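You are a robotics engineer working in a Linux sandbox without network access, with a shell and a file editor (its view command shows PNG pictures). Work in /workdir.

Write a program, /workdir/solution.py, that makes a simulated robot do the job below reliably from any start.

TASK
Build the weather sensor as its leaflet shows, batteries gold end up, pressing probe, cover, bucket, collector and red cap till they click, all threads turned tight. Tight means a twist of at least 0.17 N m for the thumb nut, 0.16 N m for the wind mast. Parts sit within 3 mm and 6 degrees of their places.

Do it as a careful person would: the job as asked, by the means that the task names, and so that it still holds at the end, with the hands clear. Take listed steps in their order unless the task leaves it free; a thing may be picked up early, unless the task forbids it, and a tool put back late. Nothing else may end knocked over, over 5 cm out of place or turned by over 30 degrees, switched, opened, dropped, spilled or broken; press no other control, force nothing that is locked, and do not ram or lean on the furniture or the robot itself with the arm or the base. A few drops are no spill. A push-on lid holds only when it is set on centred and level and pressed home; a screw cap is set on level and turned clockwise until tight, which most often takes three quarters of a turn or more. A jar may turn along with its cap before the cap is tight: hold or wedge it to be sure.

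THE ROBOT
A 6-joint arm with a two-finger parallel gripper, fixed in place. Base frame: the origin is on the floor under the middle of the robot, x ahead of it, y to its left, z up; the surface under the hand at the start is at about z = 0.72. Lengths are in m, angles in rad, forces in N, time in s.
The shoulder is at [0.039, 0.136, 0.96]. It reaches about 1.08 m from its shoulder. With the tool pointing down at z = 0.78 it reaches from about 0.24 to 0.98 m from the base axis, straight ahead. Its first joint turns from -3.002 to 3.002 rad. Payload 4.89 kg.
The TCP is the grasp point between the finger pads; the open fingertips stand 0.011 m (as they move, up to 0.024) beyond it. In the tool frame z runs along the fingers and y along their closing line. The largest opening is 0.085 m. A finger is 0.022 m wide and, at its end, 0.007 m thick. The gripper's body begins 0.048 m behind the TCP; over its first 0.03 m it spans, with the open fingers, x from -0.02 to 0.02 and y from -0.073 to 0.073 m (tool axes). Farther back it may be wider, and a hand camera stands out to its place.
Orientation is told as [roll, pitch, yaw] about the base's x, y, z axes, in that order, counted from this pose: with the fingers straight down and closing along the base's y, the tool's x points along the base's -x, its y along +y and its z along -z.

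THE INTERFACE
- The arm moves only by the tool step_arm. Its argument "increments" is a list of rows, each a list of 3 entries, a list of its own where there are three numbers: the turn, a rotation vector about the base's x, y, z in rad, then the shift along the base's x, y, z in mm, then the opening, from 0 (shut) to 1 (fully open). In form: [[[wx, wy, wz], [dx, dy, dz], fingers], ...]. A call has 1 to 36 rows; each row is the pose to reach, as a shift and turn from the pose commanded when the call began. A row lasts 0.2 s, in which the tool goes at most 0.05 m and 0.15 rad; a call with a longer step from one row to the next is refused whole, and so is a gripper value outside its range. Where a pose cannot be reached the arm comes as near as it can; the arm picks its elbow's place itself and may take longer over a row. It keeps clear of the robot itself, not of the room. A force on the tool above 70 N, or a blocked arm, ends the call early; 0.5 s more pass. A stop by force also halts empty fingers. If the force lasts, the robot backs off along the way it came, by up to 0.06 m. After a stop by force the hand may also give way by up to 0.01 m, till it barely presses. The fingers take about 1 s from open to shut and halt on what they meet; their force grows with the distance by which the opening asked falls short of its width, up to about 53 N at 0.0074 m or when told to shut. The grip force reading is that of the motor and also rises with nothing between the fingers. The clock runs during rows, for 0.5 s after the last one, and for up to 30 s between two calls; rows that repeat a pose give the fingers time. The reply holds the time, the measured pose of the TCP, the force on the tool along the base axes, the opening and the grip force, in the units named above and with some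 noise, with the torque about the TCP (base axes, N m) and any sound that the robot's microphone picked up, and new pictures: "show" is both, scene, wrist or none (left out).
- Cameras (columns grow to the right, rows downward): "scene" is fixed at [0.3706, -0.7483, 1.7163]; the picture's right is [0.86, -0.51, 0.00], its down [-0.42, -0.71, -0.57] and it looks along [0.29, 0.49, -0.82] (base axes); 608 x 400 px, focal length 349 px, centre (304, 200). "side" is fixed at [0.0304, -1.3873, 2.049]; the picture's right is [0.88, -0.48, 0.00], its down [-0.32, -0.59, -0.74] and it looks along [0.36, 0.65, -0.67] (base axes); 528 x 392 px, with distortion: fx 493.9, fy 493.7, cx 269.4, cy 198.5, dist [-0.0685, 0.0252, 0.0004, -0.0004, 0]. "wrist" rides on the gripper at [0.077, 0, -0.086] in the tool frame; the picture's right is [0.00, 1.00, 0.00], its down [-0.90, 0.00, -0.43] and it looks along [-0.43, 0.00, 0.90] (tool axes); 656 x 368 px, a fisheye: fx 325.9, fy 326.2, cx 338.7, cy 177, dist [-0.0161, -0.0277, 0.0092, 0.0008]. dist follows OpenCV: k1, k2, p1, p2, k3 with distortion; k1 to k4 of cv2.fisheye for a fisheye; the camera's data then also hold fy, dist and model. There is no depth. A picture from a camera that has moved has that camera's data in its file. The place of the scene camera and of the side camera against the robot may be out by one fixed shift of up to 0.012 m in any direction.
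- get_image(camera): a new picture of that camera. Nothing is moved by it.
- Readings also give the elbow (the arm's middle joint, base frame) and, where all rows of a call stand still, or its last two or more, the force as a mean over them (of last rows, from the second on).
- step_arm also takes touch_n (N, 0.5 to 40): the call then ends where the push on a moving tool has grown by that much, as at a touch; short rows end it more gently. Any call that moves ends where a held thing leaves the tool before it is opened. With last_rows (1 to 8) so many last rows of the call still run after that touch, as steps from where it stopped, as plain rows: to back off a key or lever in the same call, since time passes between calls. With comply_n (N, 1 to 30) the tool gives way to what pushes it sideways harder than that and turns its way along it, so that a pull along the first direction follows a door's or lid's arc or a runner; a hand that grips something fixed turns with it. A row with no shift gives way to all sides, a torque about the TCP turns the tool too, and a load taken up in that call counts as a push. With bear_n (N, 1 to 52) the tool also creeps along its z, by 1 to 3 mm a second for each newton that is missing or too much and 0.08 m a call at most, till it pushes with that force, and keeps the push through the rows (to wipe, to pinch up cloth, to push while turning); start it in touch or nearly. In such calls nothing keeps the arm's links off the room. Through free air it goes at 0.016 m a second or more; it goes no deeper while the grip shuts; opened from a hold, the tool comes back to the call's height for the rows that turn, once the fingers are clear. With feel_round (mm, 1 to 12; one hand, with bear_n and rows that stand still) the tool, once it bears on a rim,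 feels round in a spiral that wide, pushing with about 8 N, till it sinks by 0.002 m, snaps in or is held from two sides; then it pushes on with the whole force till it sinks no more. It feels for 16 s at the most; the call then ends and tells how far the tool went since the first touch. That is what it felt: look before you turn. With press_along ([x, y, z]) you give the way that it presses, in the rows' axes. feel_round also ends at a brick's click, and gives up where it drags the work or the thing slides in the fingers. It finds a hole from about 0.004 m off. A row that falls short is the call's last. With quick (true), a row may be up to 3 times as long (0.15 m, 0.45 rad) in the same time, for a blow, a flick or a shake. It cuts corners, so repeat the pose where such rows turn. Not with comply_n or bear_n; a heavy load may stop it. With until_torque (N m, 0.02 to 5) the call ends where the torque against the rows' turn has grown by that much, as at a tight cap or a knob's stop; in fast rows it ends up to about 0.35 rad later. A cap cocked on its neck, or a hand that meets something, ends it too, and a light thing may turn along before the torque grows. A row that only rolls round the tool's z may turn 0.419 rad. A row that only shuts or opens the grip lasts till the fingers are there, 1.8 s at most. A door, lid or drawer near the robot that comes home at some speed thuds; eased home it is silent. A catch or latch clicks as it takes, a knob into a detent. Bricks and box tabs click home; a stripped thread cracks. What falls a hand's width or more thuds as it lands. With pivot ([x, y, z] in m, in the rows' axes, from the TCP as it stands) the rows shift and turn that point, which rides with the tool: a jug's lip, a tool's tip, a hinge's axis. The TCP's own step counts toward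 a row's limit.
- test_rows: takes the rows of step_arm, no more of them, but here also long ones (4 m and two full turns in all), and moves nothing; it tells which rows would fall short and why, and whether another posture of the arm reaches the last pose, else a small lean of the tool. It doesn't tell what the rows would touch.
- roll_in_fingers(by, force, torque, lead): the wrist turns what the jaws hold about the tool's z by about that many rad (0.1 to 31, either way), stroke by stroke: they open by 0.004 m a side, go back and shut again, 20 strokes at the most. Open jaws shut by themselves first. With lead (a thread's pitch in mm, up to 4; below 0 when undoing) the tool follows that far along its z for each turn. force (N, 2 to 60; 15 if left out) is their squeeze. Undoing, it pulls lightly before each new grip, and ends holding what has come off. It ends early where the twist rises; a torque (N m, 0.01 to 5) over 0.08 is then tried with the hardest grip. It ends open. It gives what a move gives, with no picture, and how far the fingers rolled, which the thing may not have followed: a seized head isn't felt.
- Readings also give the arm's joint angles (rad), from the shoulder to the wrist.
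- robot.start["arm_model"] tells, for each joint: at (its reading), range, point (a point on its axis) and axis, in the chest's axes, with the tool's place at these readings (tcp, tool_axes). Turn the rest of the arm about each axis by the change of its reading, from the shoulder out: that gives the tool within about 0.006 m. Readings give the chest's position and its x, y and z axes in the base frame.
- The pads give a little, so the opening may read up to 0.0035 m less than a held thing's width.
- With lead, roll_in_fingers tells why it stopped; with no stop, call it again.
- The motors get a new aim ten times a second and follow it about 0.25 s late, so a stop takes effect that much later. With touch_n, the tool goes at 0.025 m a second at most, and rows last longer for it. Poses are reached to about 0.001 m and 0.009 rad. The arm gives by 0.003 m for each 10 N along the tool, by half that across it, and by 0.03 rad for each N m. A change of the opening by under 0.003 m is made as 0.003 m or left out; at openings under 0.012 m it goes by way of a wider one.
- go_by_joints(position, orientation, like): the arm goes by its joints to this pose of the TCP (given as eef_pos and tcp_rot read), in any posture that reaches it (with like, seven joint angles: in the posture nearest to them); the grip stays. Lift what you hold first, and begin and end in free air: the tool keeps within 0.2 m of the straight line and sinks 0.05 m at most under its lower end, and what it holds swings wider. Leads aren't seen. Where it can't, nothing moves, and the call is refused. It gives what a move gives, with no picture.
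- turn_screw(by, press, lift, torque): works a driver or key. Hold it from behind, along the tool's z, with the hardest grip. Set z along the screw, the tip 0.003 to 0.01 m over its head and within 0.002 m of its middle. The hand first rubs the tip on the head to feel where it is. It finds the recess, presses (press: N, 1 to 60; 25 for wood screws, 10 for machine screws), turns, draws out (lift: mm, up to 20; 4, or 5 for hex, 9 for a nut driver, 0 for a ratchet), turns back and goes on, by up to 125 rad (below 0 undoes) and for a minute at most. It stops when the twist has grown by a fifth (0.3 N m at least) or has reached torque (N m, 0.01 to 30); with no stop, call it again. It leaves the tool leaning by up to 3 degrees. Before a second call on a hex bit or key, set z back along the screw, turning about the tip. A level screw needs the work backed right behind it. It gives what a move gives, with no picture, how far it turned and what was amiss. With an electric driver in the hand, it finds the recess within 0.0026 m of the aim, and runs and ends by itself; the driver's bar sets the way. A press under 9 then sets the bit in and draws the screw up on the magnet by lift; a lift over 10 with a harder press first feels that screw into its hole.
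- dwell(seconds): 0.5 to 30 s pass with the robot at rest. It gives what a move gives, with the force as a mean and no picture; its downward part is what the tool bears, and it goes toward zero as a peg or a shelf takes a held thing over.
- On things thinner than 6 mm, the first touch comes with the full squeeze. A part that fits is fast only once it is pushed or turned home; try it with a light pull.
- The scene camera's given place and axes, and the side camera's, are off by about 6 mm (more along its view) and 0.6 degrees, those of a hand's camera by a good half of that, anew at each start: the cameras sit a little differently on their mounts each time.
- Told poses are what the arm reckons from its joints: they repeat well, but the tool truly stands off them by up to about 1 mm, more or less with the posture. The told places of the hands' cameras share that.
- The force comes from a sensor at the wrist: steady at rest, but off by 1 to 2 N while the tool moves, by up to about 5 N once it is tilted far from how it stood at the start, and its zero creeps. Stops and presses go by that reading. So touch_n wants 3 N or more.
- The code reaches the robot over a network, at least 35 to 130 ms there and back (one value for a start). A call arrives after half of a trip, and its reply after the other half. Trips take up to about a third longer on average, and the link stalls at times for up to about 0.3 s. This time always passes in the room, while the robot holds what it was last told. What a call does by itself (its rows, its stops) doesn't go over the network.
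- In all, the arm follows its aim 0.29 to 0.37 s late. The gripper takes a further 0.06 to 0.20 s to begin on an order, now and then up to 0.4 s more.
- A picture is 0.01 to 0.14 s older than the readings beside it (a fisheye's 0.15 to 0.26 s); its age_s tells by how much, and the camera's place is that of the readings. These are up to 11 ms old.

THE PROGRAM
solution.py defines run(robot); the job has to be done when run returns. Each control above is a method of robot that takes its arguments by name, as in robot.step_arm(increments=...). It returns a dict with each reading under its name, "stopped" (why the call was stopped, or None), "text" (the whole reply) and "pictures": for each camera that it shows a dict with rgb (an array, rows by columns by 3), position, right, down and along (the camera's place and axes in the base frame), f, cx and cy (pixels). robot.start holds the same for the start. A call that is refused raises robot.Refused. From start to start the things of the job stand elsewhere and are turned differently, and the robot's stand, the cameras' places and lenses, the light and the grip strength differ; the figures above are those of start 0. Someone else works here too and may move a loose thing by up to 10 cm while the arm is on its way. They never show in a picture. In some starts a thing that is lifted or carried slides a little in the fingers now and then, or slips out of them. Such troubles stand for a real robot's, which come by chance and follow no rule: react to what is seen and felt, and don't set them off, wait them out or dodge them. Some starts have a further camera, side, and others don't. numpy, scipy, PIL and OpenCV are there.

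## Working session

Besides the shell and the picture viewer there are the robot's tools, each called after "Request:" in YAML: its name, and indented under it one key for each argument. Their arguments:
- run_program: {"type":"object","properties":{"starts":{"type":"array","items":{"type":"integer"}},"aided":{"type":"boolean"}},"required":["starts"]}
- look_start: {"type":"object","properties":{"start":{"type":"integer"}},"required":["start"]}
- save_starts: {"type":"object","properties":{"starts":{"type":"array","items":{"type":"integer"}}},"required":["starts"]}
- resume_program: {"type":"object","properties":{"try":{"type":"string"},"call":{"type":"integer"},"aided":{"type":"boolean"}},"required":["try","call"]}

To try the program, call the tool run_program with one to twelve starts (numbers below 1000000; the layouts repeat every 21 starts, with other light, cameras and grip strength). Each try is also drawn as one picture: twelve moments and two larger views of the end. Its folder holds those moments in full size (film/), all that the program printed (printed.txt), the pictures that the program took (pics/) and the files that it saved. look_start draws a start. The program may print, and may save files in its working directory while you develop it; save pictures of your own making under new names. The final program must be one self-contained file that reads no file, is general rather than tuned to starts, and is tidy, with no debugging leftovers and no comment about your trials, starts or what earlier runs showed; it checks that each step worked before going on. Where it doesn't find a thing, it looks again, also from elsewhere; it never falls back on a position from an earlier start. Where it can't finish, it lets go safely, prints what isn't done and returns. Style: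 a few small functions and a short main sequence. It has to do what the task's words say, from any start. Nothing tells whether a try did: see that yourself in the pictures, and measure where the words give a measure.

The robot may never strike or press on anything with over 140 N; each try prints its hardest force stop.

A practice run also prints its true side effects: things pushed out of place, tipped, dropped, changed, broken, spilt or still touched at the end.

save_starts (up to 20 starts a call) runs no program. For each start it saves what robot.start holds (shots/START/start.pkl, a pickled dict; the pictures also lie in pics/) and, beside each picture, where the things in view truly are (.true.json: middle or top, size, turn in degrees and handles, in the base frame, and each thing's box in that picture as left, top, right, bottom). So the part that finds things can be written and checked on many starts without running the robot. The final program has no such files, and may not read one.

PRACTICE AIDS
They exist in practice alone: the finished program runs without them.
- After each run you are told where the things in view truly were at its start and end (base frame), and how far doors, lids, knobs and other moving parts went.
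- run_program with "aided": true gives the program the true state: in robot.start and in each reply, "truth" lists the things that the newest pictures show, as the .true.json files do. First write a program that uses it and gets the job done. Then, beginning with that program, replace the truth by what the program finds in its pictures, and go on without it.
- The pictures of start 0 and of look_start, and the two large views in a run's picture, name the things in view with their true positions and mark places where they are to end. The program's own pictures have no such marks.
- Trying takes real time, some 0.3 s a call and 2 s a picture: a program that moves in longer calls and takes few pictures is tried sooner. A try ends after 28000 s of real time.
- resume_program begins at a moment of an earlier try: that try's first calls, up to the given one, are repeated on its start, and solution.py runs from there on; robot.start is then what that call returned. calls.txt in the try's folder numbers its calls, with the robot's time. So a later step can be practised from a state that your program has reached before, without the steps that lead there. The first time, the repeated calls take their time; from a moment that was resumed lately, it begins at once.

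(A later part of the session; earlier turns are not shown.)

```bash
cd /workdir && cat src/a_geometry.py src/b_shapes.py src/c_arm.py
```

```text
"""Builds the weather sensor of the leaflet.

Every thing is modelled as a few convex pieces. The models serve to find the things in the wrist
camera's pictures, to measure their poses from their outlines, and to keep the arm clear of them.
"""
from contextlib import suppress
from functools import cache, cached_property, partial
from itertools import groupby, islice, product
from typing import NamedTuple

import cv2
import numpy as np
from scipy.ndimage import gaussian_filter
from scipy.sparse.csgraph import dijkstra
from scipy.spatial import ConvexHull
from scipy.spatial.transform import Rotation

MM, DEG = 1e-3, np.pi / 180
X, Y, Z = np.eye(3)


class Trouble(Exception):
    """A step that did not work out."""


# ---------------------------------------------------------------- poses (4 x 4 matrices, metres)

def shift(*offset):
    pose = np.eye(4)
    pose[:3, 3] = np.ravel(offset)
    return pose


def turn(rotvec):
    pose = np.eye(4)
    pose[:3, :3] = cv2.Rodrigues(np.asarray(rotvec, float))[0]
    return pose


def inverse(pose):
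    return np.linalg.inv(pose)


def carry(pose, points):
    return points @ pose[:3, :3].T + pose[:3, 3]


def nudge(pose, step):
    """The pose shifted by step[:3] and turned about its own origin by step[3:], in base axes."""
    moved = turn(step[3:]) @ pose
    moved[:3, 3] = pose[:3, 3] + step[:3]
    return moved


def gap(start, end):
    """The step that nudges start to end."""
    rotvec = Rotation.from_matrix(end[:3, :3] @ start[:3, :3].T).as_rotvec()
    return np.r_[end[:3, 3] - start[:3, 3], rotvec]


def length(vectors):
    return np.linalg.norm(vectors, axis=-1)


def unit(vectors):
    return vectors / (length(vectors)[..., None] + 1e-12)


def angle_between(a, b):
    return np.arccos(np.clip(a @ b, -1, 1))


def plumb(axis):
    """The least turn that makes a direction point up."""
    return turn(unit(np.cross(axis, Z) + 1e-9 * X) * angle_between(axis, Z))


def depth_within(corners, spots):
    """How far spots of the plane lie within the convex hull of some corners (below 0: outside)."""
    hull = cv2.convexHull(np.float32(corners))
    return np.array([cv2.pointPolygonTest(hull, spot, True) for spot in spots.tolist()])


def raised(pose, height):
    return shift(0, 0, height) @ pose


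def backed(tool, distance):
    return tool @ shift(0, 0, -distance)


# ---------------------------------------------------------------- solids

class Piece:
    """A convex solid of one colour, given by its corners in mm."""

    def __init__(self, colour, *corners):
        self.colour = colour
        self.points = np.vstack(corners) * MM
        hull = ConvexHull(self.points)
        self.planes, self.volume = np.unique(hull.equations.round(7), axis=0), hull.volume
        self.middle = (self.points.min(0) + self.points.max(0)) / 2
        self.radius = length(self.points - self.middle).max()

    def entry(self, origin, rays):
        """How far each ray goes till it enters the piece (inf where it misses)."""
        depth = np.full(len(rays), np.inf)
        to = self.middle - origin
        near = np.flatnonzero(to @ to - np.maximum(rays @ to, 0) ** 2 < self.radius ** 2)
        if len(near):
            slope = rays[near] @ self.planes[:, :3].T + 1e-12
            cross = -(self.planes @ np.r_[origin, 1]) / slope
            enter = np.where(slope < 0, cross, 0).max(1)
            leave = np.where(slope > 0, cross, np.inf).min(1)
            depth[near] = np.where(enter < leave, enter, np.inf)
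        return depth


class Body:
    """A shape (a list of pieces) at a pose."""

    def __init__(self, kind, pieces, pose):
        self.kind, self.pieces, self.pose = kind, pieces, pose

    def at(self, pose):
        return Body(self.kind, self.pieces, pose)

    @cached_property
    def corners(self):
        return [carry(self.pose, piece.points) for piece in self.pieces]

    @cached_property
    def points(self):
        return np.vstack(self.corners)

    @cached_property
    def middle(self):
        return carry(self.pose, np.mean([piece.middle for piece in self.pieces], axis=0))

    @cached_property
    def core(self):
        """The lowest and highest coordinates of the biggest piece that has a colour of its own."""
        return self.bounds[np.argmax([piece.volume * (piece.colour != 'mixed') for piece in self.pieces])]

    @property
    def upright(self):
        return self.pose[2, 2] > 0.998

    @cached_property
    def solids(self):
        back = inverse(self.pose)
        return [(corners, piece.planes @ back) for corners, piece in zip(self.corners, self.pieces)]

    @cached_property
    def bounds(self):
        return np.array([(corners.min(0), corners.max(0)) for corners in self.corners])


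def first_hit(origin, rays, bodies):
    """For each ray the number of the first piece on its way, among all pieces (-1 for none), and its distance."""
    depth, number, count = np.full(len(rays), np.inf), np.full(len(rays), -1), 0
    for body in bodies:
        start, along = carry(inverse(body.pose), origin), rays @ body.pose[:3, :3]
        for piece in body.pieces:
            entry = piece.entry(start, along)
            closer = entry < depth
            depth[closer], number[closer] = entry[closer], count
            count += 1
    return number, depth


def clearance(these, those, enough=0.02):
    """A lower bound of the distance between two groups of bodies, up to what is enough."""
    def beyond(a, b):
        return ((a[0] @ b[1][:, :3].T).min(0) + b[1][:, 3]).max()

    a, b = (np.vstack([body.bounds for body in group]) for group in (these, those))
    apart = np.maximum(a[:, None, 0] - b[None, :, 1], b[None, :, 0] - a[:, None, 1]).max(2)
    a, b = ([solid for body in group for solid in body.solids] for group in (these, those))
    return min([enough] + [max(apart[i, j], beyond(a[i], b[j]), beyond(b[j], a[i]))
                           for i, j in np.argwhere(apart < enough)])


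# ---------------------------------------------------------------- shapes (mm, upright, foot at 0)

def oval(a, b, z, at=(0, 0), power=2.0, corners=40):
    angle = np.arange(corners) * 2 * np.pi / corners
    c, s = np.cos(angle), np.sin(angle)
    return np.c_[at[0] + a * np.sign(c) * abs(c) ** (2 / power),
                 at[1] + b * np.sign(s) * abs(s) ** (2 / power), np.full(corners, z)]


def lathe(*profile, at=(0, 0), corners=32):
    """Corners of a round solid through (radius, height) pairs."""
    return np.vstack([oval(r, r, z, at, corners=corners) for r, z in profile])


def hole(radius, z, at=(0, 0), colour='hole'):
    """The mouth of a hole in a top face."""
    return Piece(colour, lathe((radius, z), (radius, z + 0.05), at=at, corners=24))


def both(value):
    return -value, value


def box(xs, ys, zs):
    return np.array(list(product(xs, ys, zs)), float)


def slab(x, y, zs, rounding):
    """Corners of a box with rounded edges."""
    core = box(both(x - rounding), both(y - rounding), (zs[0] + rounding, zs[1] - rounding))
    outward = np.sign(core - core.mean(0))[:, None] * unit(box((0, 1), (0, 1), (0, 1))[1:])
    return (core[:, None] + rounding * outward).reshape(-1, 3)


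def dish(top):
    return Piece('white', oval(48, 28.1, 0, power=2.77), oval(48, 28.1, 6.7, power=2.77),
                 oval(43.7, 23.8, top, power=2.77))


def wall_sector(number):
    rings = lathe((41, 0), (43.1, 0), (41, 85.3), (42.9, 85.3), corners=56).reshape(4, 56, 3)
    return Piece('white', *np.roll(rings, -4 * number, axis=1)[:, :5])


def rotor_arm(angle):
    cup = lathe(*[(14.8 * np.cos(a), 14.8 * np.sin(a)) for a in (0, .4, .8, 1.2, 1.5)], corners=16)
    cup = carry(shift(50, 2.7, 17.3) @ turn(90 * DEG * X), cup)
    return [Piece('black', carry(turn(angle * Z), corners))
            for corners in (box((0, 37), both(1.6), (15.7, 18.9)), cup)]


SHAPES = {
    'bracket': [Piece('grey', slab(195.1, 55.1, (1.7, 14.6), 3.8)),
                Piece('white', slab(190, 48, (6.6, 39.8), 4.2)),
                Piece('grey', lathe((11.9, 40), (11.9, 48), at=(-135, 0))),
                Piece('grey', box((-48, -22), both(32.9), (40, 65.4))),
                *[hole(7.7, 65.4, (-35, y)) for y in (-21, 0, 21)],
                Piece('grey', lathe((39.2, 40), (39.2, 45), (36.8, 48.8), at=(134.8, 0))),
                hole(33, 48.8, (134.8, 0), 'mixed'),
                Piece('mixed', lathe((5, 40), (5, 57), at=(37, 0))),
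                *[Piece('mixed', lathe((3, 40), (3, 142), at=(x, 0))) for x in (-169, -101)]],
    'probe': [Piece('yellow', lathe((6.6, 0), (7.9, 1.7), (7.9, 34.2))),
              Piece('bronze', lathe((6.6, 34.2), (6.6, 52.4), (4.8, 54.4)))],
    'plate': [dish(11.3), hole(13.2, 11.3), hole(13.2, -0.05),
              *[Piece('white', lathe((6.5, 11.3), (6.5, 14.8), at=(x, 0))) for x in both(34)],
              *[hole(3.6, z, (x, 0)) for x in both(34) for z in (14.8, -0.05)]],
    'roof': [dish(13.7), Piece('navy', box(both(17.8), both(14.8), (13.7, 13.8))),
             *[hole(3.6, z, (x, 0)) for x in both(34) for z in (13.7, -0.05)]],
    'nut': [Piece('black', lathe((8, 0), (12.3, 3.1), (12.3, 15.2))), hole(3.1, 15.2), hole(3.1, -0.05)],
    'battery': [Piece('green', lathe((6, 0), (6.8, 1.8), (6.8, 37.4))),
                Piece('gold', lathe((7.1, 37.4), (7.1, 48.5))), hole(7.1, 48.5, colour='grey')],
    'cover': [Piece('grey', slab(36.7, 16.8, (0, 56.2), 2)), Piece('hole', box(both(34), both(14), (-0.05, 0)))],
    'bucket': [Piece('blue', box(both(25.9), both(10.9), (0, 8))), Piece('blue', box(both(1), both(10.9), (8, 25.6))),
               *[Piece('blue', box(both(25.9), ys, (8, 14.8)), box([0], ys, [26.8]))
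                 for ys in ((-10.9, -9), (9, 10.9))]],
    'collector': [Piece('white', lathe((42, 17.9), (42, 67.4))), hole(41, 67.4, colour='white'),
                  *map(wall_sector, range(14))],
    'guard': [Piece('black', lathe((38.8, 0), (38.8, 2.2))), Piece('black', lathe((7, 2.2), (7, 27)))],
    'mast': [Piece('grey', lathe((15, 0), (15, 21.8), (11, 28.5))),
             Piece('grey', lathe((11, 28.5), (11, 130))),
             Piece('mixed', lathe((5.5, 130), (5.5, 157))), Piece('mixed', lathe((3, 157), (3, 209)))],
    'vane': [Piece('black', lathe((10.9, 0), (10.9, 26))), hole(6.4, 26),
             Piece('black', box((-34, 41.7), both(2), (9.3, 17.2))),
             Piece('yellow', carry(shift(0, 0, 13.3) @ turn(90 * DEG * Y),
                                   lathe((6.85, -34), (6.85, -52.5), (0.5, -69.8)))),
             Piece('red', box([41.7], both(1.5), (10, 16)), box((56, 83.7), both(1.5), (1.3, 24.7)))],
    'rotor': [Piece('black', lathe((10.6, 0), (10.6, 43.6))), hole(3.6, 43.6),
              *[piece for third in range(3) for piece in rotor_arm(120 * DEG * third)]],
    'cap': [Piece('red', lathe((8.9, 0), (8.9, 13.7), (4.2, 18.7)))],
    'block': [Piece('mixed', box(both(60), both(16.5), (0, 18))), *[hole(8, 18, (x, 0)) for x in (-43, 0, 43)]],
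    'leaflet': [Piece('white', box(both(210), (0, 1), [0]), box(both(210), (150, 151), [285])),
                Piece('white', box(both(210), (3, 150), (0, 5)))],
    'table': [Piece('wood', box(both(2000), both(2000), (-50, 0)))],
    'stand': [Piece('black', box((-140, 165), (-225, 145), (0, 805))),
              Piece('black', lathe((45, 805), (45, 1600), at=(-95, -180), corners=12))],
}


# The turn in degrees after which a part looks the same again; round parts are tried every 15.
PERIODS = dict(plate=180, roof=180, cover=180, bucket=180, block=180, rotor=120, vane=360, bracket=360, leaflet=360)


def thing(kind, pose=np.eye(4)):
    return Body(kind, SHAPES[kind], pose)


def table_at(level):
    return thing('table', shift(0, 0, level))


def tip(width):
    """How far the fingertips stand beyond the TCP at an opening."""
    return np.interp(width / MM, [25, 40, 56, 70, 85], [24, 22.6, 19.7, 16.2, 11.1]) * MM


@cache
def hand_shape(width):
    """The gripper in the tool frame at an opening in mm: fingers, links, body and camera."""
    def ys(side, inner, outer):
        return side * (width / 2 + inner), side * (width / 2 + outer)

    end = tip(width * MM) / MM
    return [*[Piece('hand', box(both(11), ys(side, 0, 7), [end]),
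                    box(both(11), ys(side, 0, 14), (end - 16, end - 40))) for side in both(1)],
            *[Piece('hand', box(both(20), ys(side, 2, 31), (end - 58, end - 43)),
                    box(both(20), (side * 5, side * (63 + width / 8)), (-97, -70))) for side in both(1)],
            Piece('hand', box(both(20), both(38), (-80, -48))),
            Piece('hand', lathe((50, -300), (50, -200), (42, -110), (38, -78), corners=16)),
            Piece('hand', box((-62, 0), both(20), (-125, -78))),
            Piece('hand', box((64, 96), both(16), (-116, -88)), box([40], both(10), (-150, -120)))]


FINGERS, BEHIND_FINGERS, IN_SIGHT = slice(2), slice(2, None), slice(5)


def hand(tool, width, pieces=slice(None)):
    return Body('hand', hand_shape(round(width / MM))[pieces], tool)


# ---------------------------------------------------------------- the arm

SHOULDER = np.array([0.06, 0, 0.96])
UPPER, FORE, SIDE, WRIST, FLANGE = 0.425, 0.392, 0.134, 0.1, 0.242
JOINT_LIMITS = np.array([(-2.65, -1.25, 0.09, 0.85, 0.35, -2.99), (2.65, 1.94, 2.8, 4.25, 2.75, 2.99)])
DOWN = np.diag([-1.0, 1, -1, 1])
FULL_OPENING = 0.0853
HINDRANCES = ('out of reach', 'leant on something')
ROW = np.array([0.045, 0.135])
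LINKS = [[Piece('arm', carry(turn(90 * DEG * X), lathe((65, -205), (65, -70), corners=12)),
                lathe((58, 0), (58, 480), at=(0, 138), corners=12))],
         [Piece('arm', lathe((45, -70), (66, -40), (66, 400), (58, 430), (35, 455), (5, 464), at=(0, 8), corners=20)),
          Piece('arm', carry(shift(0, 0, 392) @ turn(-90 * DEG * X), lathe((52, 0), (52, 134), corners=12)))],
         [Piece('arm', carry(shift(0, 134, 0) @ turn(90 * DEG * Y), lathe((52, -60), (52, 100), corners=12)))]]


def frames(joints):
    """The poses of upper arm, forearm, wrist and tool."""
    upper = shift(SHOULDER) @ turn(joints[0] * Z) @ turn(joints[1] * Y)
    fore = upper @ shift(0, 0, UPPER) @ turn(joints[2] * Y)
    wrist = fore @ shift(0, 0, FORE) @ turn(-joints[3] * Y)
    flange = wrist @ shift(WRIST, SIDE, 0) @ turn((np.pi / 2 - joints[4]) * X) @ turn(-joints[5] * Z)
    return upper, fore, wrist, flange @ DOWN @ shift(0, 0, FLANGE)


def joints_for(tool, spare=0.0):
    """The joint angles that put the tool at a pose with the elbow up and some rad to spare, or None."""
    x, y, z = backed(tool, FLANGE)[:3, 3] - SHOULDER
    if np.hypot(x, y) < 1.5 * SIDE:
        return None
    swing = np.arctan2(y, x) - np.arcsin(SIDE / np.hypot(x, y))
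    r = turn(-swing * Z) @ tool @ DOWN
    pitch, lean, roll = np.arctan2(r[0, 2], r[2, 2]), np.arccos(np.clip(-r[1, 2], -1, 1)), np.arctan2(r[1, 0], r[1, 1])
    out, up = np.sqrt(x * x + y * y - SIDE ** 2) - WRIST * np.cos(pitch), z + WRIST * np.sin(pitch)
    elbow = np.arccos(np.clip((out ** 2 + up ** 2 - UPPER ** 2 - FORE ** 2) / (2 * UPPER * FORE), -1, 1))
    lift = np.arctan2(out, up) - np.arctan2(FORE * np.sin(elbow), UPPER + FORE * np.cos(elbow))
    joints = np.array([swing, lift, elbow, lift + elbow - pitch, lean, -roll])
    return joints if np.all((JOINT_LIMITS[0] + spare < joints) & (joints < JOINT_LIMITS[1] - spare)) else None


def sweep(start, end):
    """Joint angles from start to end, so close together that each makes one row."""
    count = 1
    while True:
        way = np.linspace(start, end, count + 1)
        tools = [frames(joints)[3] for joints in way]
        longest = max((length(gap(a, b).reshape(2, 3)) / ROW).max() for a, b in zip(tools, tools[1:]))
        if longest <= 1:
            return list(way[1:])
        count = int(count * longest) + 1


def paced(poses, pace):
    """Poses along a chain of poses, so far apart that each makes a row of pace metres at most."""
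    steps = [gap(a, b) for a, b in zip(poses, poses[1:])]
    rows = np.r_[0, np.cumsum([(length(step.reshape(2, 3)) / (pace, ROW[1])).max() + 1e-6 for step in steps])]
    places = np.interp(np.linspace(0, rows[-1], int(rows[-1]) + 2)[1:-1], rows, range(len(poses)))
    return [nudge(poses[int(place)], steps[int(place)] * (place % 1)) for place in places] + [poses[-1]]


class Arm:
    """Moves the robot and keeps track of the pose that it was last told."""

    def __init__(self, robot):
        self.robot, self.reading = robot, robot.start
        self.aim, self.asked, self.clicked = self.pose, FULL_OPENING, False

    @property
    def pose(self):
        pose = shift(self.reading['eef_pos'])
        pose[:3, :3] = Rotation.from_euler('xyz', self.reading['tcp_rot']).as_matrix()
        return pose @ DOWN

    @property
    def joints(self):
        return np.delete(self.reading['joint angles'], 2)

    @property
    def width(self):
        return self.reading['opening']

    def note(self, reading):
        """Takes in the reply to a call that leaves the aim where the tool is."""
        self.reading = reading
        self.aim = self.pose
        return reading['text']

    def follow(self, poses, width=None, **options):
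        """Runs through the poses, a row each. Returns why it stopped early, or None."""
        self.asked = self.asked if width is None else width
        fingers = float(np.clip(self.asked / FULL_OPENING, 0, 1))
        while poses:
            steps = [gap(self.aim, pose) for pose in poses[:36]]
            count = next((i for i, step in enumerate(steps) if length(step[3:]) > 2.9), len(steps))
            rows = [[step[3:].tolist(), (step[:3] / MM).tolist(), fingers] for step in steps[:count]]
            self.reading = self.robot.step_arm(increments=rows, **options)
            self.aim, poses = poses[count - 1], poses[count:]
            text = self.reading['text']
            self.clicked |= 'snap' in text
            stop = self.reading['stopped'] or next((words for words in HINDRANCES if words in text), None)
            if stop:
                self.note(self.reading)
                return stop
        if length(gap(self.aim, self.pose)[:3]) > 2.5 * MM and length(self.reading['wrist_force']) < 4:
            self.note(self.reading)
        return None

    def line(self, goal, pace=ROW[0], **options):
        return self.follow(paced([self.aim, goal], pace), **options)

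    def grip(self, width):
        return self.follow([self.aim] * 2, width)
```

```bash
cd /workdir && cat src/d_camera.py src/e_find.py
```

```text
# ---------------------------------------------------------------- measuring by outlines

PALETTE = dict(wood=(128, 90, 56), white=(200, 192, 177), grey=(100, 100, 97), black=(37, 35, 32),
               green=(42, 72, 36), yellow=(190, 150, 42), red=(130, 42, 30), blue=(48, 92, 135),
               navy=(41, 45, 64), hole=(20, 18, 16), mixed=(140, 114, 84), shade=(58, 42, 28),
               bronze=(96, 78, 50), gold=(185, 155, 80))
CONTRAST = np.array([[0.2, 0.2, 0.2], [0.7, -0.7, 0], [0, 0.7, -0.7]], np.float32)
ON_TABLE = np.array([20 * MM, 20 * MM, 0, 0, 0, 20 * DEG])
PROPPED = np.array([10 * MM] * 3 + [15 * DEG] * 3)
CAUGHT = np.array([2 * MM, 2 * MM, 6 * MM, 3 * DEG, 3 * DEG, 10 * DEG])
IN_FINGERS = np.array([3 * MM, 1 * MM, 2 * MM, 0.3 * DEG, 4 * DEG, 4 * DEG])
MOUNTING = np.array([3 * MM] * 3 + [0.4 * DEG] * 3)


def camera_pose(picture):
    pose = shift(picture['position'])
    pose[:3, :3] = Rotation.from_matrix(np.c_[picture['right'], picture['down'], picture['along']]).as_matrix()
    return pose


class View:
    """A picture of the wrist camera, with the hand that hides a part of it."""

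    mount = None  # The camera's pose in the tool frame, the same for all views.

    def __init__(self, reading, tool):
        self.picture = picture = reading['pictures']['wrist']
        self.focal, self.centre = np.array([picture['f'], picture['fy']]), np.array([picture['cx'], picture['cy']])
        self.tool = tool
        self.hand = hand(tool, reading['opening'], IN_SIGHT)
        self.contrast = picture['rgb'].astype(np.float32) @ CONTRAST.T

    @property
    def pose(self):
        return self.tool @ View.mount

    def bend(self, angle):
        return np.polyval([*self.picture['dist'][::-1], 1], angle * angle)

    def pixels(self, points, pose=None):
        local = carry(inverse(self.pose if pose is None else pose), points)
        off_axis = np.hypot(local[..., 0], local[..., 1]) + 1e-12
        angle = np.minimum(np.arctan2(off_axis, local[..., 2]), 1.4)
        return local[..., :2] * (angle * self.bend(angle) / off_axis)[..., None] * self.focal + self.centre

    def rays(self, pixels):
        flat = (pixels - self.centre) / self.focal
        angle = length(flat)
        for _ in range(5):
            angle = length(flat) / self.bend(angle)
        return np.c_[unit(flat) * np.sin(angle)[:, None], np.cos(angle)] @ self.pose[:3, :3].T

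    def shows(self, pixels):
        size = np.array(self.contrast.shape[1::-1])
        return np.all((pixels > 4) & (pixels < size - 5), -1) & (length((pixels - self.centre) / self.focal) < 0.9)

    def pieces_at(self, pixels, bodies):
        """The number, the colour and the distance of the piece that each pixel should show."""
        bodies = [*bodies, self.hand]
        number, depth = first_hit(self.pose[:3, 3], self.rays(pixels), bodies)
        return number, np.array([piece.colour for body in bodies for piece in body.pieces] + ['wood'])[number], depth

    def patch(self, body):
        """Pixels spread over the box around a body, and how many of the picture's each stands for."""
        spots = self.pixels(body.points)
        stride = 1 + int(np.ptp(spots, axis=0).max() / 40)
        (left, top), (right, bottom) = np.int32([spots.min(0), spots.max(0) + 1])
        pixels = np.mgrid[left:right:stride, top:bottom:stride].reshape(2, -1).T
        return pixels[self.shows(pixels)], stride ** 2


def silhouette(view, corners):
    """Points on the outline of a convex piece, their pixels, and the outward normals there."""
    sight = corners - view.pose[:3, 3]
    along = unit(sight.mean(0))
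    across = unit(np.cross(along, [0.3, 0.5, 0.8]))
    flat = sight @ np.c_[across, np.cross(along, across)] / (sight @ along)[:, None]
    ring = cv2.convexHull((1000 * flat).astype(np.float32), returnPoints=False).ravel()
    ring = np.r_[ring, ring[0]]
    walked = np.r_[0, np.cumsum(length(np.diff(unit(sight[ring]), axis=0)))] * view.focal[0]
    stops = np.arange(1.0, walked[-1], 2.5)
    points, ahead = (np.transpose([np.interp(stops + extra, walked, axis) for axis in corners[ring].T])
                     for extra in (0, 0.01))
    pixels = view.pixels(points)
    return points, pixels, unit(view.pixels(ahead) - pixels)[:, ::-1] * (1, -1)


def outline(view, body, others):
    """The visible outline of a body: points, pixels, normals and the step in colour across it."""
    parts = [silhouette(view, corners) for corners in body.corners]
    own = np.concatenate([np.full(len(part[0]), number) for number, part in enumerate(parts)])
    points, pixels, normals = (np.vstack(column) for column in zip(*parts))
    (number, inside, _), (_, outside, _), (_, beyond, _) = (
        view.pieces_at(pixels + out * normals, [body, *others]) for out in (-0.4, 0.4, 2.5))
    keep = ((number == own) & (inside != outside) & (outside == beyond) & (inside != 'mixed')
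            & (outside != 'hand') & view.shows(pixels))
    step = np.array([np.subtract(PALETTE[a], PALETTE[b]) for a, b in zip(inside[keep], outside[keep])])
    return points[keep], pixels[keep], normals[keep], unit(step.reshape(-1, 3) @ CONTRAST.T)


def edge_offsets(view, pixels, normals, steps, reach):
    """How far along each normal the picture has its edge (nan where it has none)."""
    way = np.arange(-reach - 2, reach + 2.01, 0.5)
    at = (pixels[:, None] + way[:, None] * normals[:, None]).astype(np.float32)
    profile = np.einsum('nsc,nc->ns', cv2.remap(view.contrast, at, None, cv2.INTER_LINEAR), steps)
    drop, way = profile[:, :-5] + profile[:, 1:-4] - profile[:, 4:-1] - profile[:, 5:], way[:-5] + 1.25
    best = np.argmax((drop * np.exp(-0.5 * (way / reach) ** 2))[:, 1:-1], 1) + 1
    before, peak, after = (drop[np.arange(len(best)), best + k] for k in (-1, 0, 1))
    offset = way[best] + 0.25 * (after - before) / np.maximum(2 * peak - before - after, 1e-6)
    return np.where(peak >= np.maximum(np.maximum(before, after), 8), offset, np.nan)


def fit(body, views, others, play=ON_TABLE, frame=None, reaches=(10, 7, 4, 2, 2), mounting=0 * MOUNTING):
    """Moves a body till its outline lies on the pictures' edges; returns it and the share that does.

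    play is how far it may be off along and about the axes of frame; mounting the same for the camera.
    """
    frame = shift(body.middle) if frame is None else frame
    spread, first, mount = np.r_[play, mounting], body.pose, View.mount
    free, state = np.flatnonzero(spread), np.zeros(12)

    def placed(state):
        steps = (state * spread).reshape(2, 6)
        return frame @ nudge(np.eye(4), steps[0]) @ inverse(frame) @ first, mount @ nudge(np.eye(4), steps[1])

    def misses(state):
        pose, camera = placed(state)
        return np.concatenate([np.sum((view.pixels(carry(pose, points), view.tool @ camera) - edges) * normals, 1)
                               for view, points, edges, normals in found])

    for reach in reaches:
        found = []
        for view in views:
            points, pixels, normals, steps = outline(view, body, others)
            if len(points):
                edges = pixels + edge_offsets(view, pixels, normals, steps, reach)[:, None] * normals
                found.append((view, carry(inverse(placed(state)[0]), points), edges, normals))
        if not found:
            return body, 0.0
        miss = misses(state)
        seen = np.isfinite(miss)
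        slopes = np.array([(misses(state + 1e-3 * np.eye(12)[i]) - miss)[seen] / 1e-3 for i in free])
        change = np.zeros(len(free))
        for _ in range(8):
            weights = 1 / (1 + ((miss[seen] + change @ slopes) / (0.25 * reach)) ** 2) ** 2
            change = -np.linalg.solve((slopes * weights) @ slopes.T + np.eye(len(free)),
                                      (slopes * weights) @ miss[seen] + state[free])
        state[free] += change
        pose, View.mount = placed(state)
        spin = 0 if body.kind in PERIODS else gap(pose, first)[3:] @ pose[:3, 2]
        body = body.at(pose @ turn(spin * Z))
    return body, np.sum(abs(misses(state)) < 1) / (len(miss) + 10)


# ---------------------------------------------------------------- finding things on the table

ALIKE = dict(hole='black', bronze='mixed', gold='mixed')
HUES = [colour for colour in PALETTE if colour not in ALIKE]
HUE_OF = {colour: ALIKE.get(colour, colour) for colour in PALETTE}
SHADED = {('white', 'grey'): 0.7, ('grey', 'black'): 0.4, ('green', 'black'): 0.2, ('black', 'shade'): 0.7,
          ('mixed', 'grey'): 1.0, ('mixed', 'white'): 0.5, ('wood', 'shade'): 0.4, ('wood', 'mixed'): 0.3}
SURE, LIKELY, FAINT = 0.95, 0.3, 0.2
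CELL, VOXEL, VICINITY = 3 * MM, 4 * MM, 0.13
GRID = np.stack(np.meshgrid(np.arange(-0.2, 1.35, CELL), np.arange(-1.1, 1.1, CELL)), -1)

# The ways that a part can lie besides upright, as turns in degrees about its x and y.
SIDE_REST, UPSIDE_DOWN = (0, 90), (180, 0)
RESTS = dict(probe=[SIDE_REST], plate=[UPSIDE_DOWN], roof=[UPSIDE_DOWN], nut=[SIDE_REST, UPSIDE_DOWN],
             battery=[SIDE_REST], cover=[(90, 0), SIDE_REST, UPSIDE_DOWN], bucket=[(90, 0)],
             collector=[SIDE_REST, UPSIDE_DOWN], guard=[UPSIDE_DOWN, (142, 0)], mast=[(0, 91.8)],
             vane=[(90, 0)], rotor=[UPSIDE_DOWN], cap=[SIDE_REST])
# Parts whose ends differ only by the shade at the edge of their second piece: the weights of the
# light at some pixels from that edge, and the weighted sum that tells the one end from the other.
END_MARKS = dict(cover=({-4: -1, 2.5: 1}, 0.69), collector=({-9: 1, -2.5: -2, 4: 1}, 0.17))


def merit_of(match):
    return match[0]


def tones(rgb):
    """Red against green, green against blue, and brightness, all as logarithms."""
    return np.log(np.float32(rgb) + 8) @ np.float32([[1, 0, 1 / 3], [-1, 1, 1 / 3], [0, -1, 1 / 3]])


def hue_table(colours):
    """A row for each of the colours that marks its hue."""
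    return np.array([HUE_OF.get(colour, colour) for colour in colours], str)[:, None] == HUES


def colour_shares(views):
    """How likely each pixel of each view shows each hue. The table's wood sets the white balance."""
    pictures = [tones(cv2.GaussianBlur(view.picture['rgb'], (3, 3), 0)) for view in views]
    samples = np.reshape([picture[::4, ::4] for picture in pictures], (-1, 3))
    samples = samples[samples[:, 2] > np.median(samples[:, 2]) - 0.6]
    warmth = samples[:, :2].sum(1)
    wood = np.median(samples[warmth > np.percentile(warmth, 88)], 0)
    for _ in range(3):
        wood = np.median(samples[length((samples - wood)[:, :2]) < 0.15], 0)
    hues = tones([PALETTE[hue] for hue in HUES]) - tones(PALETTE['wood'])
    shading = np.float32([[SHADED.get((hue, seen), hue == seen) for hue in HUES] for seen in HUES])
    for picture in pictures:
        picture -= wood
        wooden = np.float32(length(picture[..., :2]) < 0.15)
        light, weight = (cv2.blur(layer, (91, 91)) for layer in (picture[..., 2] * wooden, wooden))
        picture[..., 2] -= light / (weight + 0.02)
        likely = (1 + (((picture[:, :, None] - hues) / np.float32([0.12, 0.15, 0.3])) ** 2).sum(-1) / 4) ** -4
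        yield likely / likely.sum(-1, keepdims=True) @ shading


def clear_sight(view):
    """The pixels of a view that the hand leaves free."""
    height, width = view.contrast.shape[:2]
    pixels = np.stack(np.meshgrid(np.arange(width), np.arange(height)), -1)[2::4, 2::4]
    free = view.shows(pixels) & (view.pieces_at(pixels.reshape(-1, 2), [])[0] < 0).reshape(pixels.shape[:2])
    return cv2.resize(cv2.erode(np.float32(free), None), (width, height))


def laid(body, spot, level):
    """A body moved so that it rests on the table with its middle over a spot."""
    return body.at(shift(*spot - body.middle[:2], level - body.points[:, 2].min()) @ body.pose)


def attitudes(models, level):
    """Things in every way that they may lie around the base's axis, each with its rest and its heading."""
    for model in models:
        for rest in [(0, 0), *RESTS.get(model.kind, [])]:
            period = PERIODS.get(model.kind, 1) if rest in ((0, 0), UPSIDE_DOWN) else 360
            for yaw in range(0, period, 5 if np.ptp(model.points, axis=0).max() > 0.15 else 15):
                body = model.at(turn(yaw * DEG * Z) @ turn(np.r_[rest, 0] * DEG))
                yield ((model.kind, rest), yaw), laid(body, np.zeros(2), level)


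def templates(body):
    """The height at which a body is best told by its colours, and a filter for each patch of one hue."""
    low, high = body.core[:, 2]
    half = int(abs(body.points[:, :2]).max() / CELL) + 5
    drawing = np.zeros((2 * half + 1, 2 * half + 1), np.uint8)
    for piece, corners in zip(body.pieces, body.corners):
        hue = HUE_OF[piece.colour]
        if hue != 'mixed' and corners[:, 2].min() < (high + low) / 2 + 8 * MM and corners[:, 2].max() > low:
            hull = cv2.convexHull(np.int32(16 * (corners[:, :2] / CELL + half)))
            cv2.fillConvexPoly(drawing, hull, 1 + HUES.index(hue), shift=4)
    inside = np.uint8(drawing > 0)
    ring = cv2.dilate(inside, None, iterations=3) - cv2.dilate(inside, None)
    filters = []
    for hue in range(len(HUES)):
        count, labels = cv2.connectedComponents(np.uint8(drawing == 1 + hue))
        filters += [(hue, patch / patch.sum() - 0.6 * ring / ring.sum())
                    for label in range(1, count) if (patch := labels == label).sum() > 0.19 * inside.sum()]
    return (low + high) / 2, filters


def varied(peaks, labels):
    """The numbers of the attitudes worth trying: the best of each rest, and good ones of several headings."""
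    chosen = []
    for number in np.argsort(-peaks)[:np.sum(peaks > 0.25 * peaks.max())]:
        rest, yaw = labels[number]
        turns = [abs((labels[i][1] - yaw + 180) % 360 - 180) for i in chosen if labels[i][0] == rest]
        if not turns or peaks[number] > 0.6 * peaks.max() and len(turns) < 6 and np.sum(np.less(turns, 40)) < 2:
            chosen.append(number)
    return chosen


def end_mark(views, body, others):
    """How clearly the shade shows that a part's ends are where they should be: 0 to 1, or 0.5 if unknown."""
    sums = []
    for view in views if body.kind in END_MARKS else ():
        weights, telling = END_MARKS[body.kind]
        _, pixels, normals = silhouette(view, body.corners[1])
        spots = np.int32([pixels + out * normals + 0.5 for out in weights])
        inner, outer = (view.pieces_at(ring, [body, *others])[0] for ring in spots[[0, -1]])
        seen = (inner == 1) & (outer != 1) & (outer >= 0) & (outer < len(body.pieces)) & view.shows(spots).all(0)
        if seen.sum() > 25 and cv2.contourArea(np.float32(pixels)) > 1500:
            light = np.log(cv2.blur(view.contrast, (2, 2))[spots[:, seen, 1], spots[:, seen, 0], 0] + 1)
            sums.append(np.percentile(list(weights.values()) @ light, 75) / telling)
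    return 1 - 0.5 ** max(*sums, 0) if sums else 0.5


class Survey:
    """Views of the table from several sides, laid over each other."""

    def __init__(self, views, level, edge=None):
        if not views:
            raise Trouble('the camera cannot get a view')
        self.views, self.level, self.layers = views, level, {}
        self.shares = [np.uint8(255 * np.dstack([shares, np.ones_like(shares[..., 0])]) * clear_sight(view)[..., None])
                       for view, shares in zip(views, colour_shares(views))]
        self.edge = self.table_edge() if edge is None else edge

    def layer(self, height):
        """For each hue, the share (of 255) of the views that show it at each spot of a level plane."""
        step = round((height - self.level) / (6 * MM))
        if step not in self.layers:
            points = np.dstack([GRID, np.full(GRID.shape[:2], self.level + step * 6 * MM)])
            total = 0
            for view, shares in zip(self.views, self.shares):
                weight = np.float32(np.sum((points - view.pose[:3, 3]) ** 2, -1, keepdims=True) ** -2)
                total += weight * cv2.remap(shares, np.float32(view.pixels(points)), None, cv2.INTER_LINEAR)
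            self.layers[step] = np.moveaxis(np.uint8(255 * total[..., :-1] / (total[..., -1:] + 255)), -1, 0).copy()
        return self.layers[step]

    def table_edge(self):
        wood = cv2.morphologyEx(np.uint8(self.layer(self.level)[0] > 150), cv2.MORPH_OPEN, np.ones((9, 9)))
        _, labels, stats, _ = cv2.connectedComponentsWithStats(wood)
        areas = stats[1:, cv2.CC_STAT_AREA]
        large = np.isin(labels, 1 + np.flatnonzero(areas > 0.15 * areas.max()))
        return cv2.convexHull(np.float32(GRID[large]))[:, 0]

    def best_views(self, body, others):
        """The views that show most of a body's outline."""
        near = sorted(self.views, key=lambda view: length(view.pose[:3, 3] - body.middle))[:12]
        near = [view for view in near if view.shows(view.pixels(body.points)).any()]
        return sorted(near, key=lambda view: -len(outline(view, body, others)[0]))[:5]

    def agreement(self, body, others):
        """How much better the colours in the views are explained with a body than without it."""
        gain, count = 0, 20
        for view, shares in zip(self.views, self.shares):
            if view.shows(view.pixels(body.points)).any():
                pixels, weight = view.patch(body)
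                number, colours, _ = view.pieces_at(pixels, [body, *others])
                _, without, _ = view.pieces_at(pixels, others)
                own = (number >= 0) & (number < len(body.pieces))
                seen = shares[pixels[own, 1], pixels[own, 0], :-1] / 255 * weight
                for sign, names in ((1, colours[own]), (-1, without[own])):
                    gain += sign * np.sum(seen * hue_table(names))
                count += own.sum() * weight
        return gain / count

    def matches(self, models, count, known, around=None):
        """The likeliest things like the models besides the known ones, as (merit, body), the best first."""
        labels, bodies = zip(*attitudes(models, self.level))
        free = 1 - cv2.dilate(covered([corners for body in known for corners in body.corners]), None, iterations=3)
        scores = np.empty((len(bodies), *free.shape), np.float16)
        for score, (height, filters) in zip(scores, map(templates, bodies)):
            score[:] = np.min([cv2.filter2D(self.layer(height)[hue] * free / 255, -1, kernel)
                               for hue, kernel in filters], 0)
        best = scores.max(0) * cv2.erode(covered([self.edge]), None, iterations=3)
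        if around is not None:
            best *= length(GRID - around[:2]) < VICINITY
        found, sure = [], []
        while len(sure) < count and len(found) < 4 * count + 2 and best.max() > 0.05:
            near = (length(GRID - GRID.reshape(-1, 2)[best.argmax()]) < 0.03) & (best > 0)
            peaks, spots = scores[:, near].max(1), GRID[near][scores[:, near].argmax(1)]
            leads = [laid(bodies[i], spots[i], self.level) for i in varied(peaks, labels)]
            found.append(max((self.verify(lead, known + sure) for lead in leads), key=merit_of))
            sure = [body for merit, body in found if merit > SURE]
            best *= 1 - cv2.dilate(covered([found[-1][1].points, leads[0].points]), None, iterations=3)
        return sorted(found, key=merit_of, reverse=True)

    def traces(self, colours, points, known):
        """How much better the views are explained if one of the colours is at each point: -1 to 1."""
        total = 0
        for view, shares in zip(self.views, self.shares):
            shares = shares[1::3, 1::3, :-1] / 255
            pixels = np.argwhere(np.ones(shares.shape[:2]))[:, ::-1] * 3 + 1
            _, expected, depth = view.pieces_at(pixels, known)
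            seen = shares.reshape(len(pixels), -1)
            gain = (seen * hue_table(colours).any(0)).max(1) - (seen * hue_table(expected)).sum(1)
            column, row = np.clip(np.int32(view.pixels(points) / 3), 0, np.array(shares.shape[1::-1]) - 1).T
            number = row * shares.shape[1] + column
            total += gain[number] * (depth[number] > length(points - view.pose[:3, 3]))
        return total / len(self.views)

    def propped(self, model, around, known):
        """The best match, as (merit, body), for a part that lies on or against others at any tilt, near a point."""
        random = np.random.default_rng(0)
        pieces = [piece for piece in model.pieces if piece.colour not in ALIKE and piece.colour != 'mixed']
        samples = np.array([piece.middle + random.uniform(0.5, 0.9) * (random.choice(piece.points) - piece.middle)
                            for piece in random.choice(pieces, 60, p=unit([p.volume ** 0.25 for p in pieces]) ** 2)])
        space = np.moveaxis(np.mgrid[-32:33, -32:33, -2:56], 0, -1) * VOXEL + (*around[:2], self.level)
        traces = self.traces([piece.colour for piece in pieces], space.reshape(-1, 3), known).reshape(space.shape[:3])
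        traces[:, :, :2] = -1
        middle, size = samples.mean(0), samples.std(0).mean()
        centres = np.argsort(-gaussian_filter(traces.clip(0) ** 3, size / VOXEL), axis=None)[:1000]
        leads = []
        for rotation in Rotation.random(1500, random):
            offsets = np.int32(np.rint(rotation.apply(samples - middle) / VOXEL)) @ traces.strides // traces.itemsize
            scores = traces.take(centres[:, None] + offsets, mode='clip').mean(1)
            centre = space.reshape(-1, 3)[centres[scores.argmax()]]
            leads.append((scores.max(), model.at(shift(centre) @ turn(rotation.as_rotvec()) @ shift(-middle))))
        for count in (30, 8, 4):
            leads = [self.settle(body, known, PROPPED) for _, body in sorted(leads, key=merit_of, reverse=True)[:count]]
        gaps = [clearance([body], [*known, table_at(self.level)]) for _, body in leads]
        return max(((merit - (apart < -5 * MM) - 0.3 * (apart > 5 * MM), body)
                    for (merit, body), apart in zip(leads, gaps)), key=merit_of)

    def settle(self, body, known, play=ON_TABLE):
        """Fits a body to the views; returns its merit and the fitted body."""
        others = [other for other in known if clearance([body], [other], 0.15) < 0.15]
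        body, share = fit(body, self.best_views(body, others), others, play, reaches=(7, 4, 2))
        return share + self.agreement(body, others), body

    def verify(self, body, known):
        """Settles a loose body. It has little merit where it overlaps others or is off the table."""
        merit, body = self.settle(body, known)
        overlaps = bool(known) and clearance([body], known) < -5 * MM
        off_table = depth_within(self.edge, body.middle[None, :2])[0] < 0
        return merit - overlaps - off_table - 0.1 * (body.pose[2, 2] < -0.9), body


def covered(groups):
    """The spots of the grid that lie under the convex hull of any group of corners."""
    mask = np.zeros(GRID.shape[:2], np.float32)
    for corners in groups:
        cv2.fillConvexPoly(mask, cv2.convexHull(np.int32(np.rint((corners[:, :2] - GRID[0, 0]) / CELL))), 1)
    return mask
```

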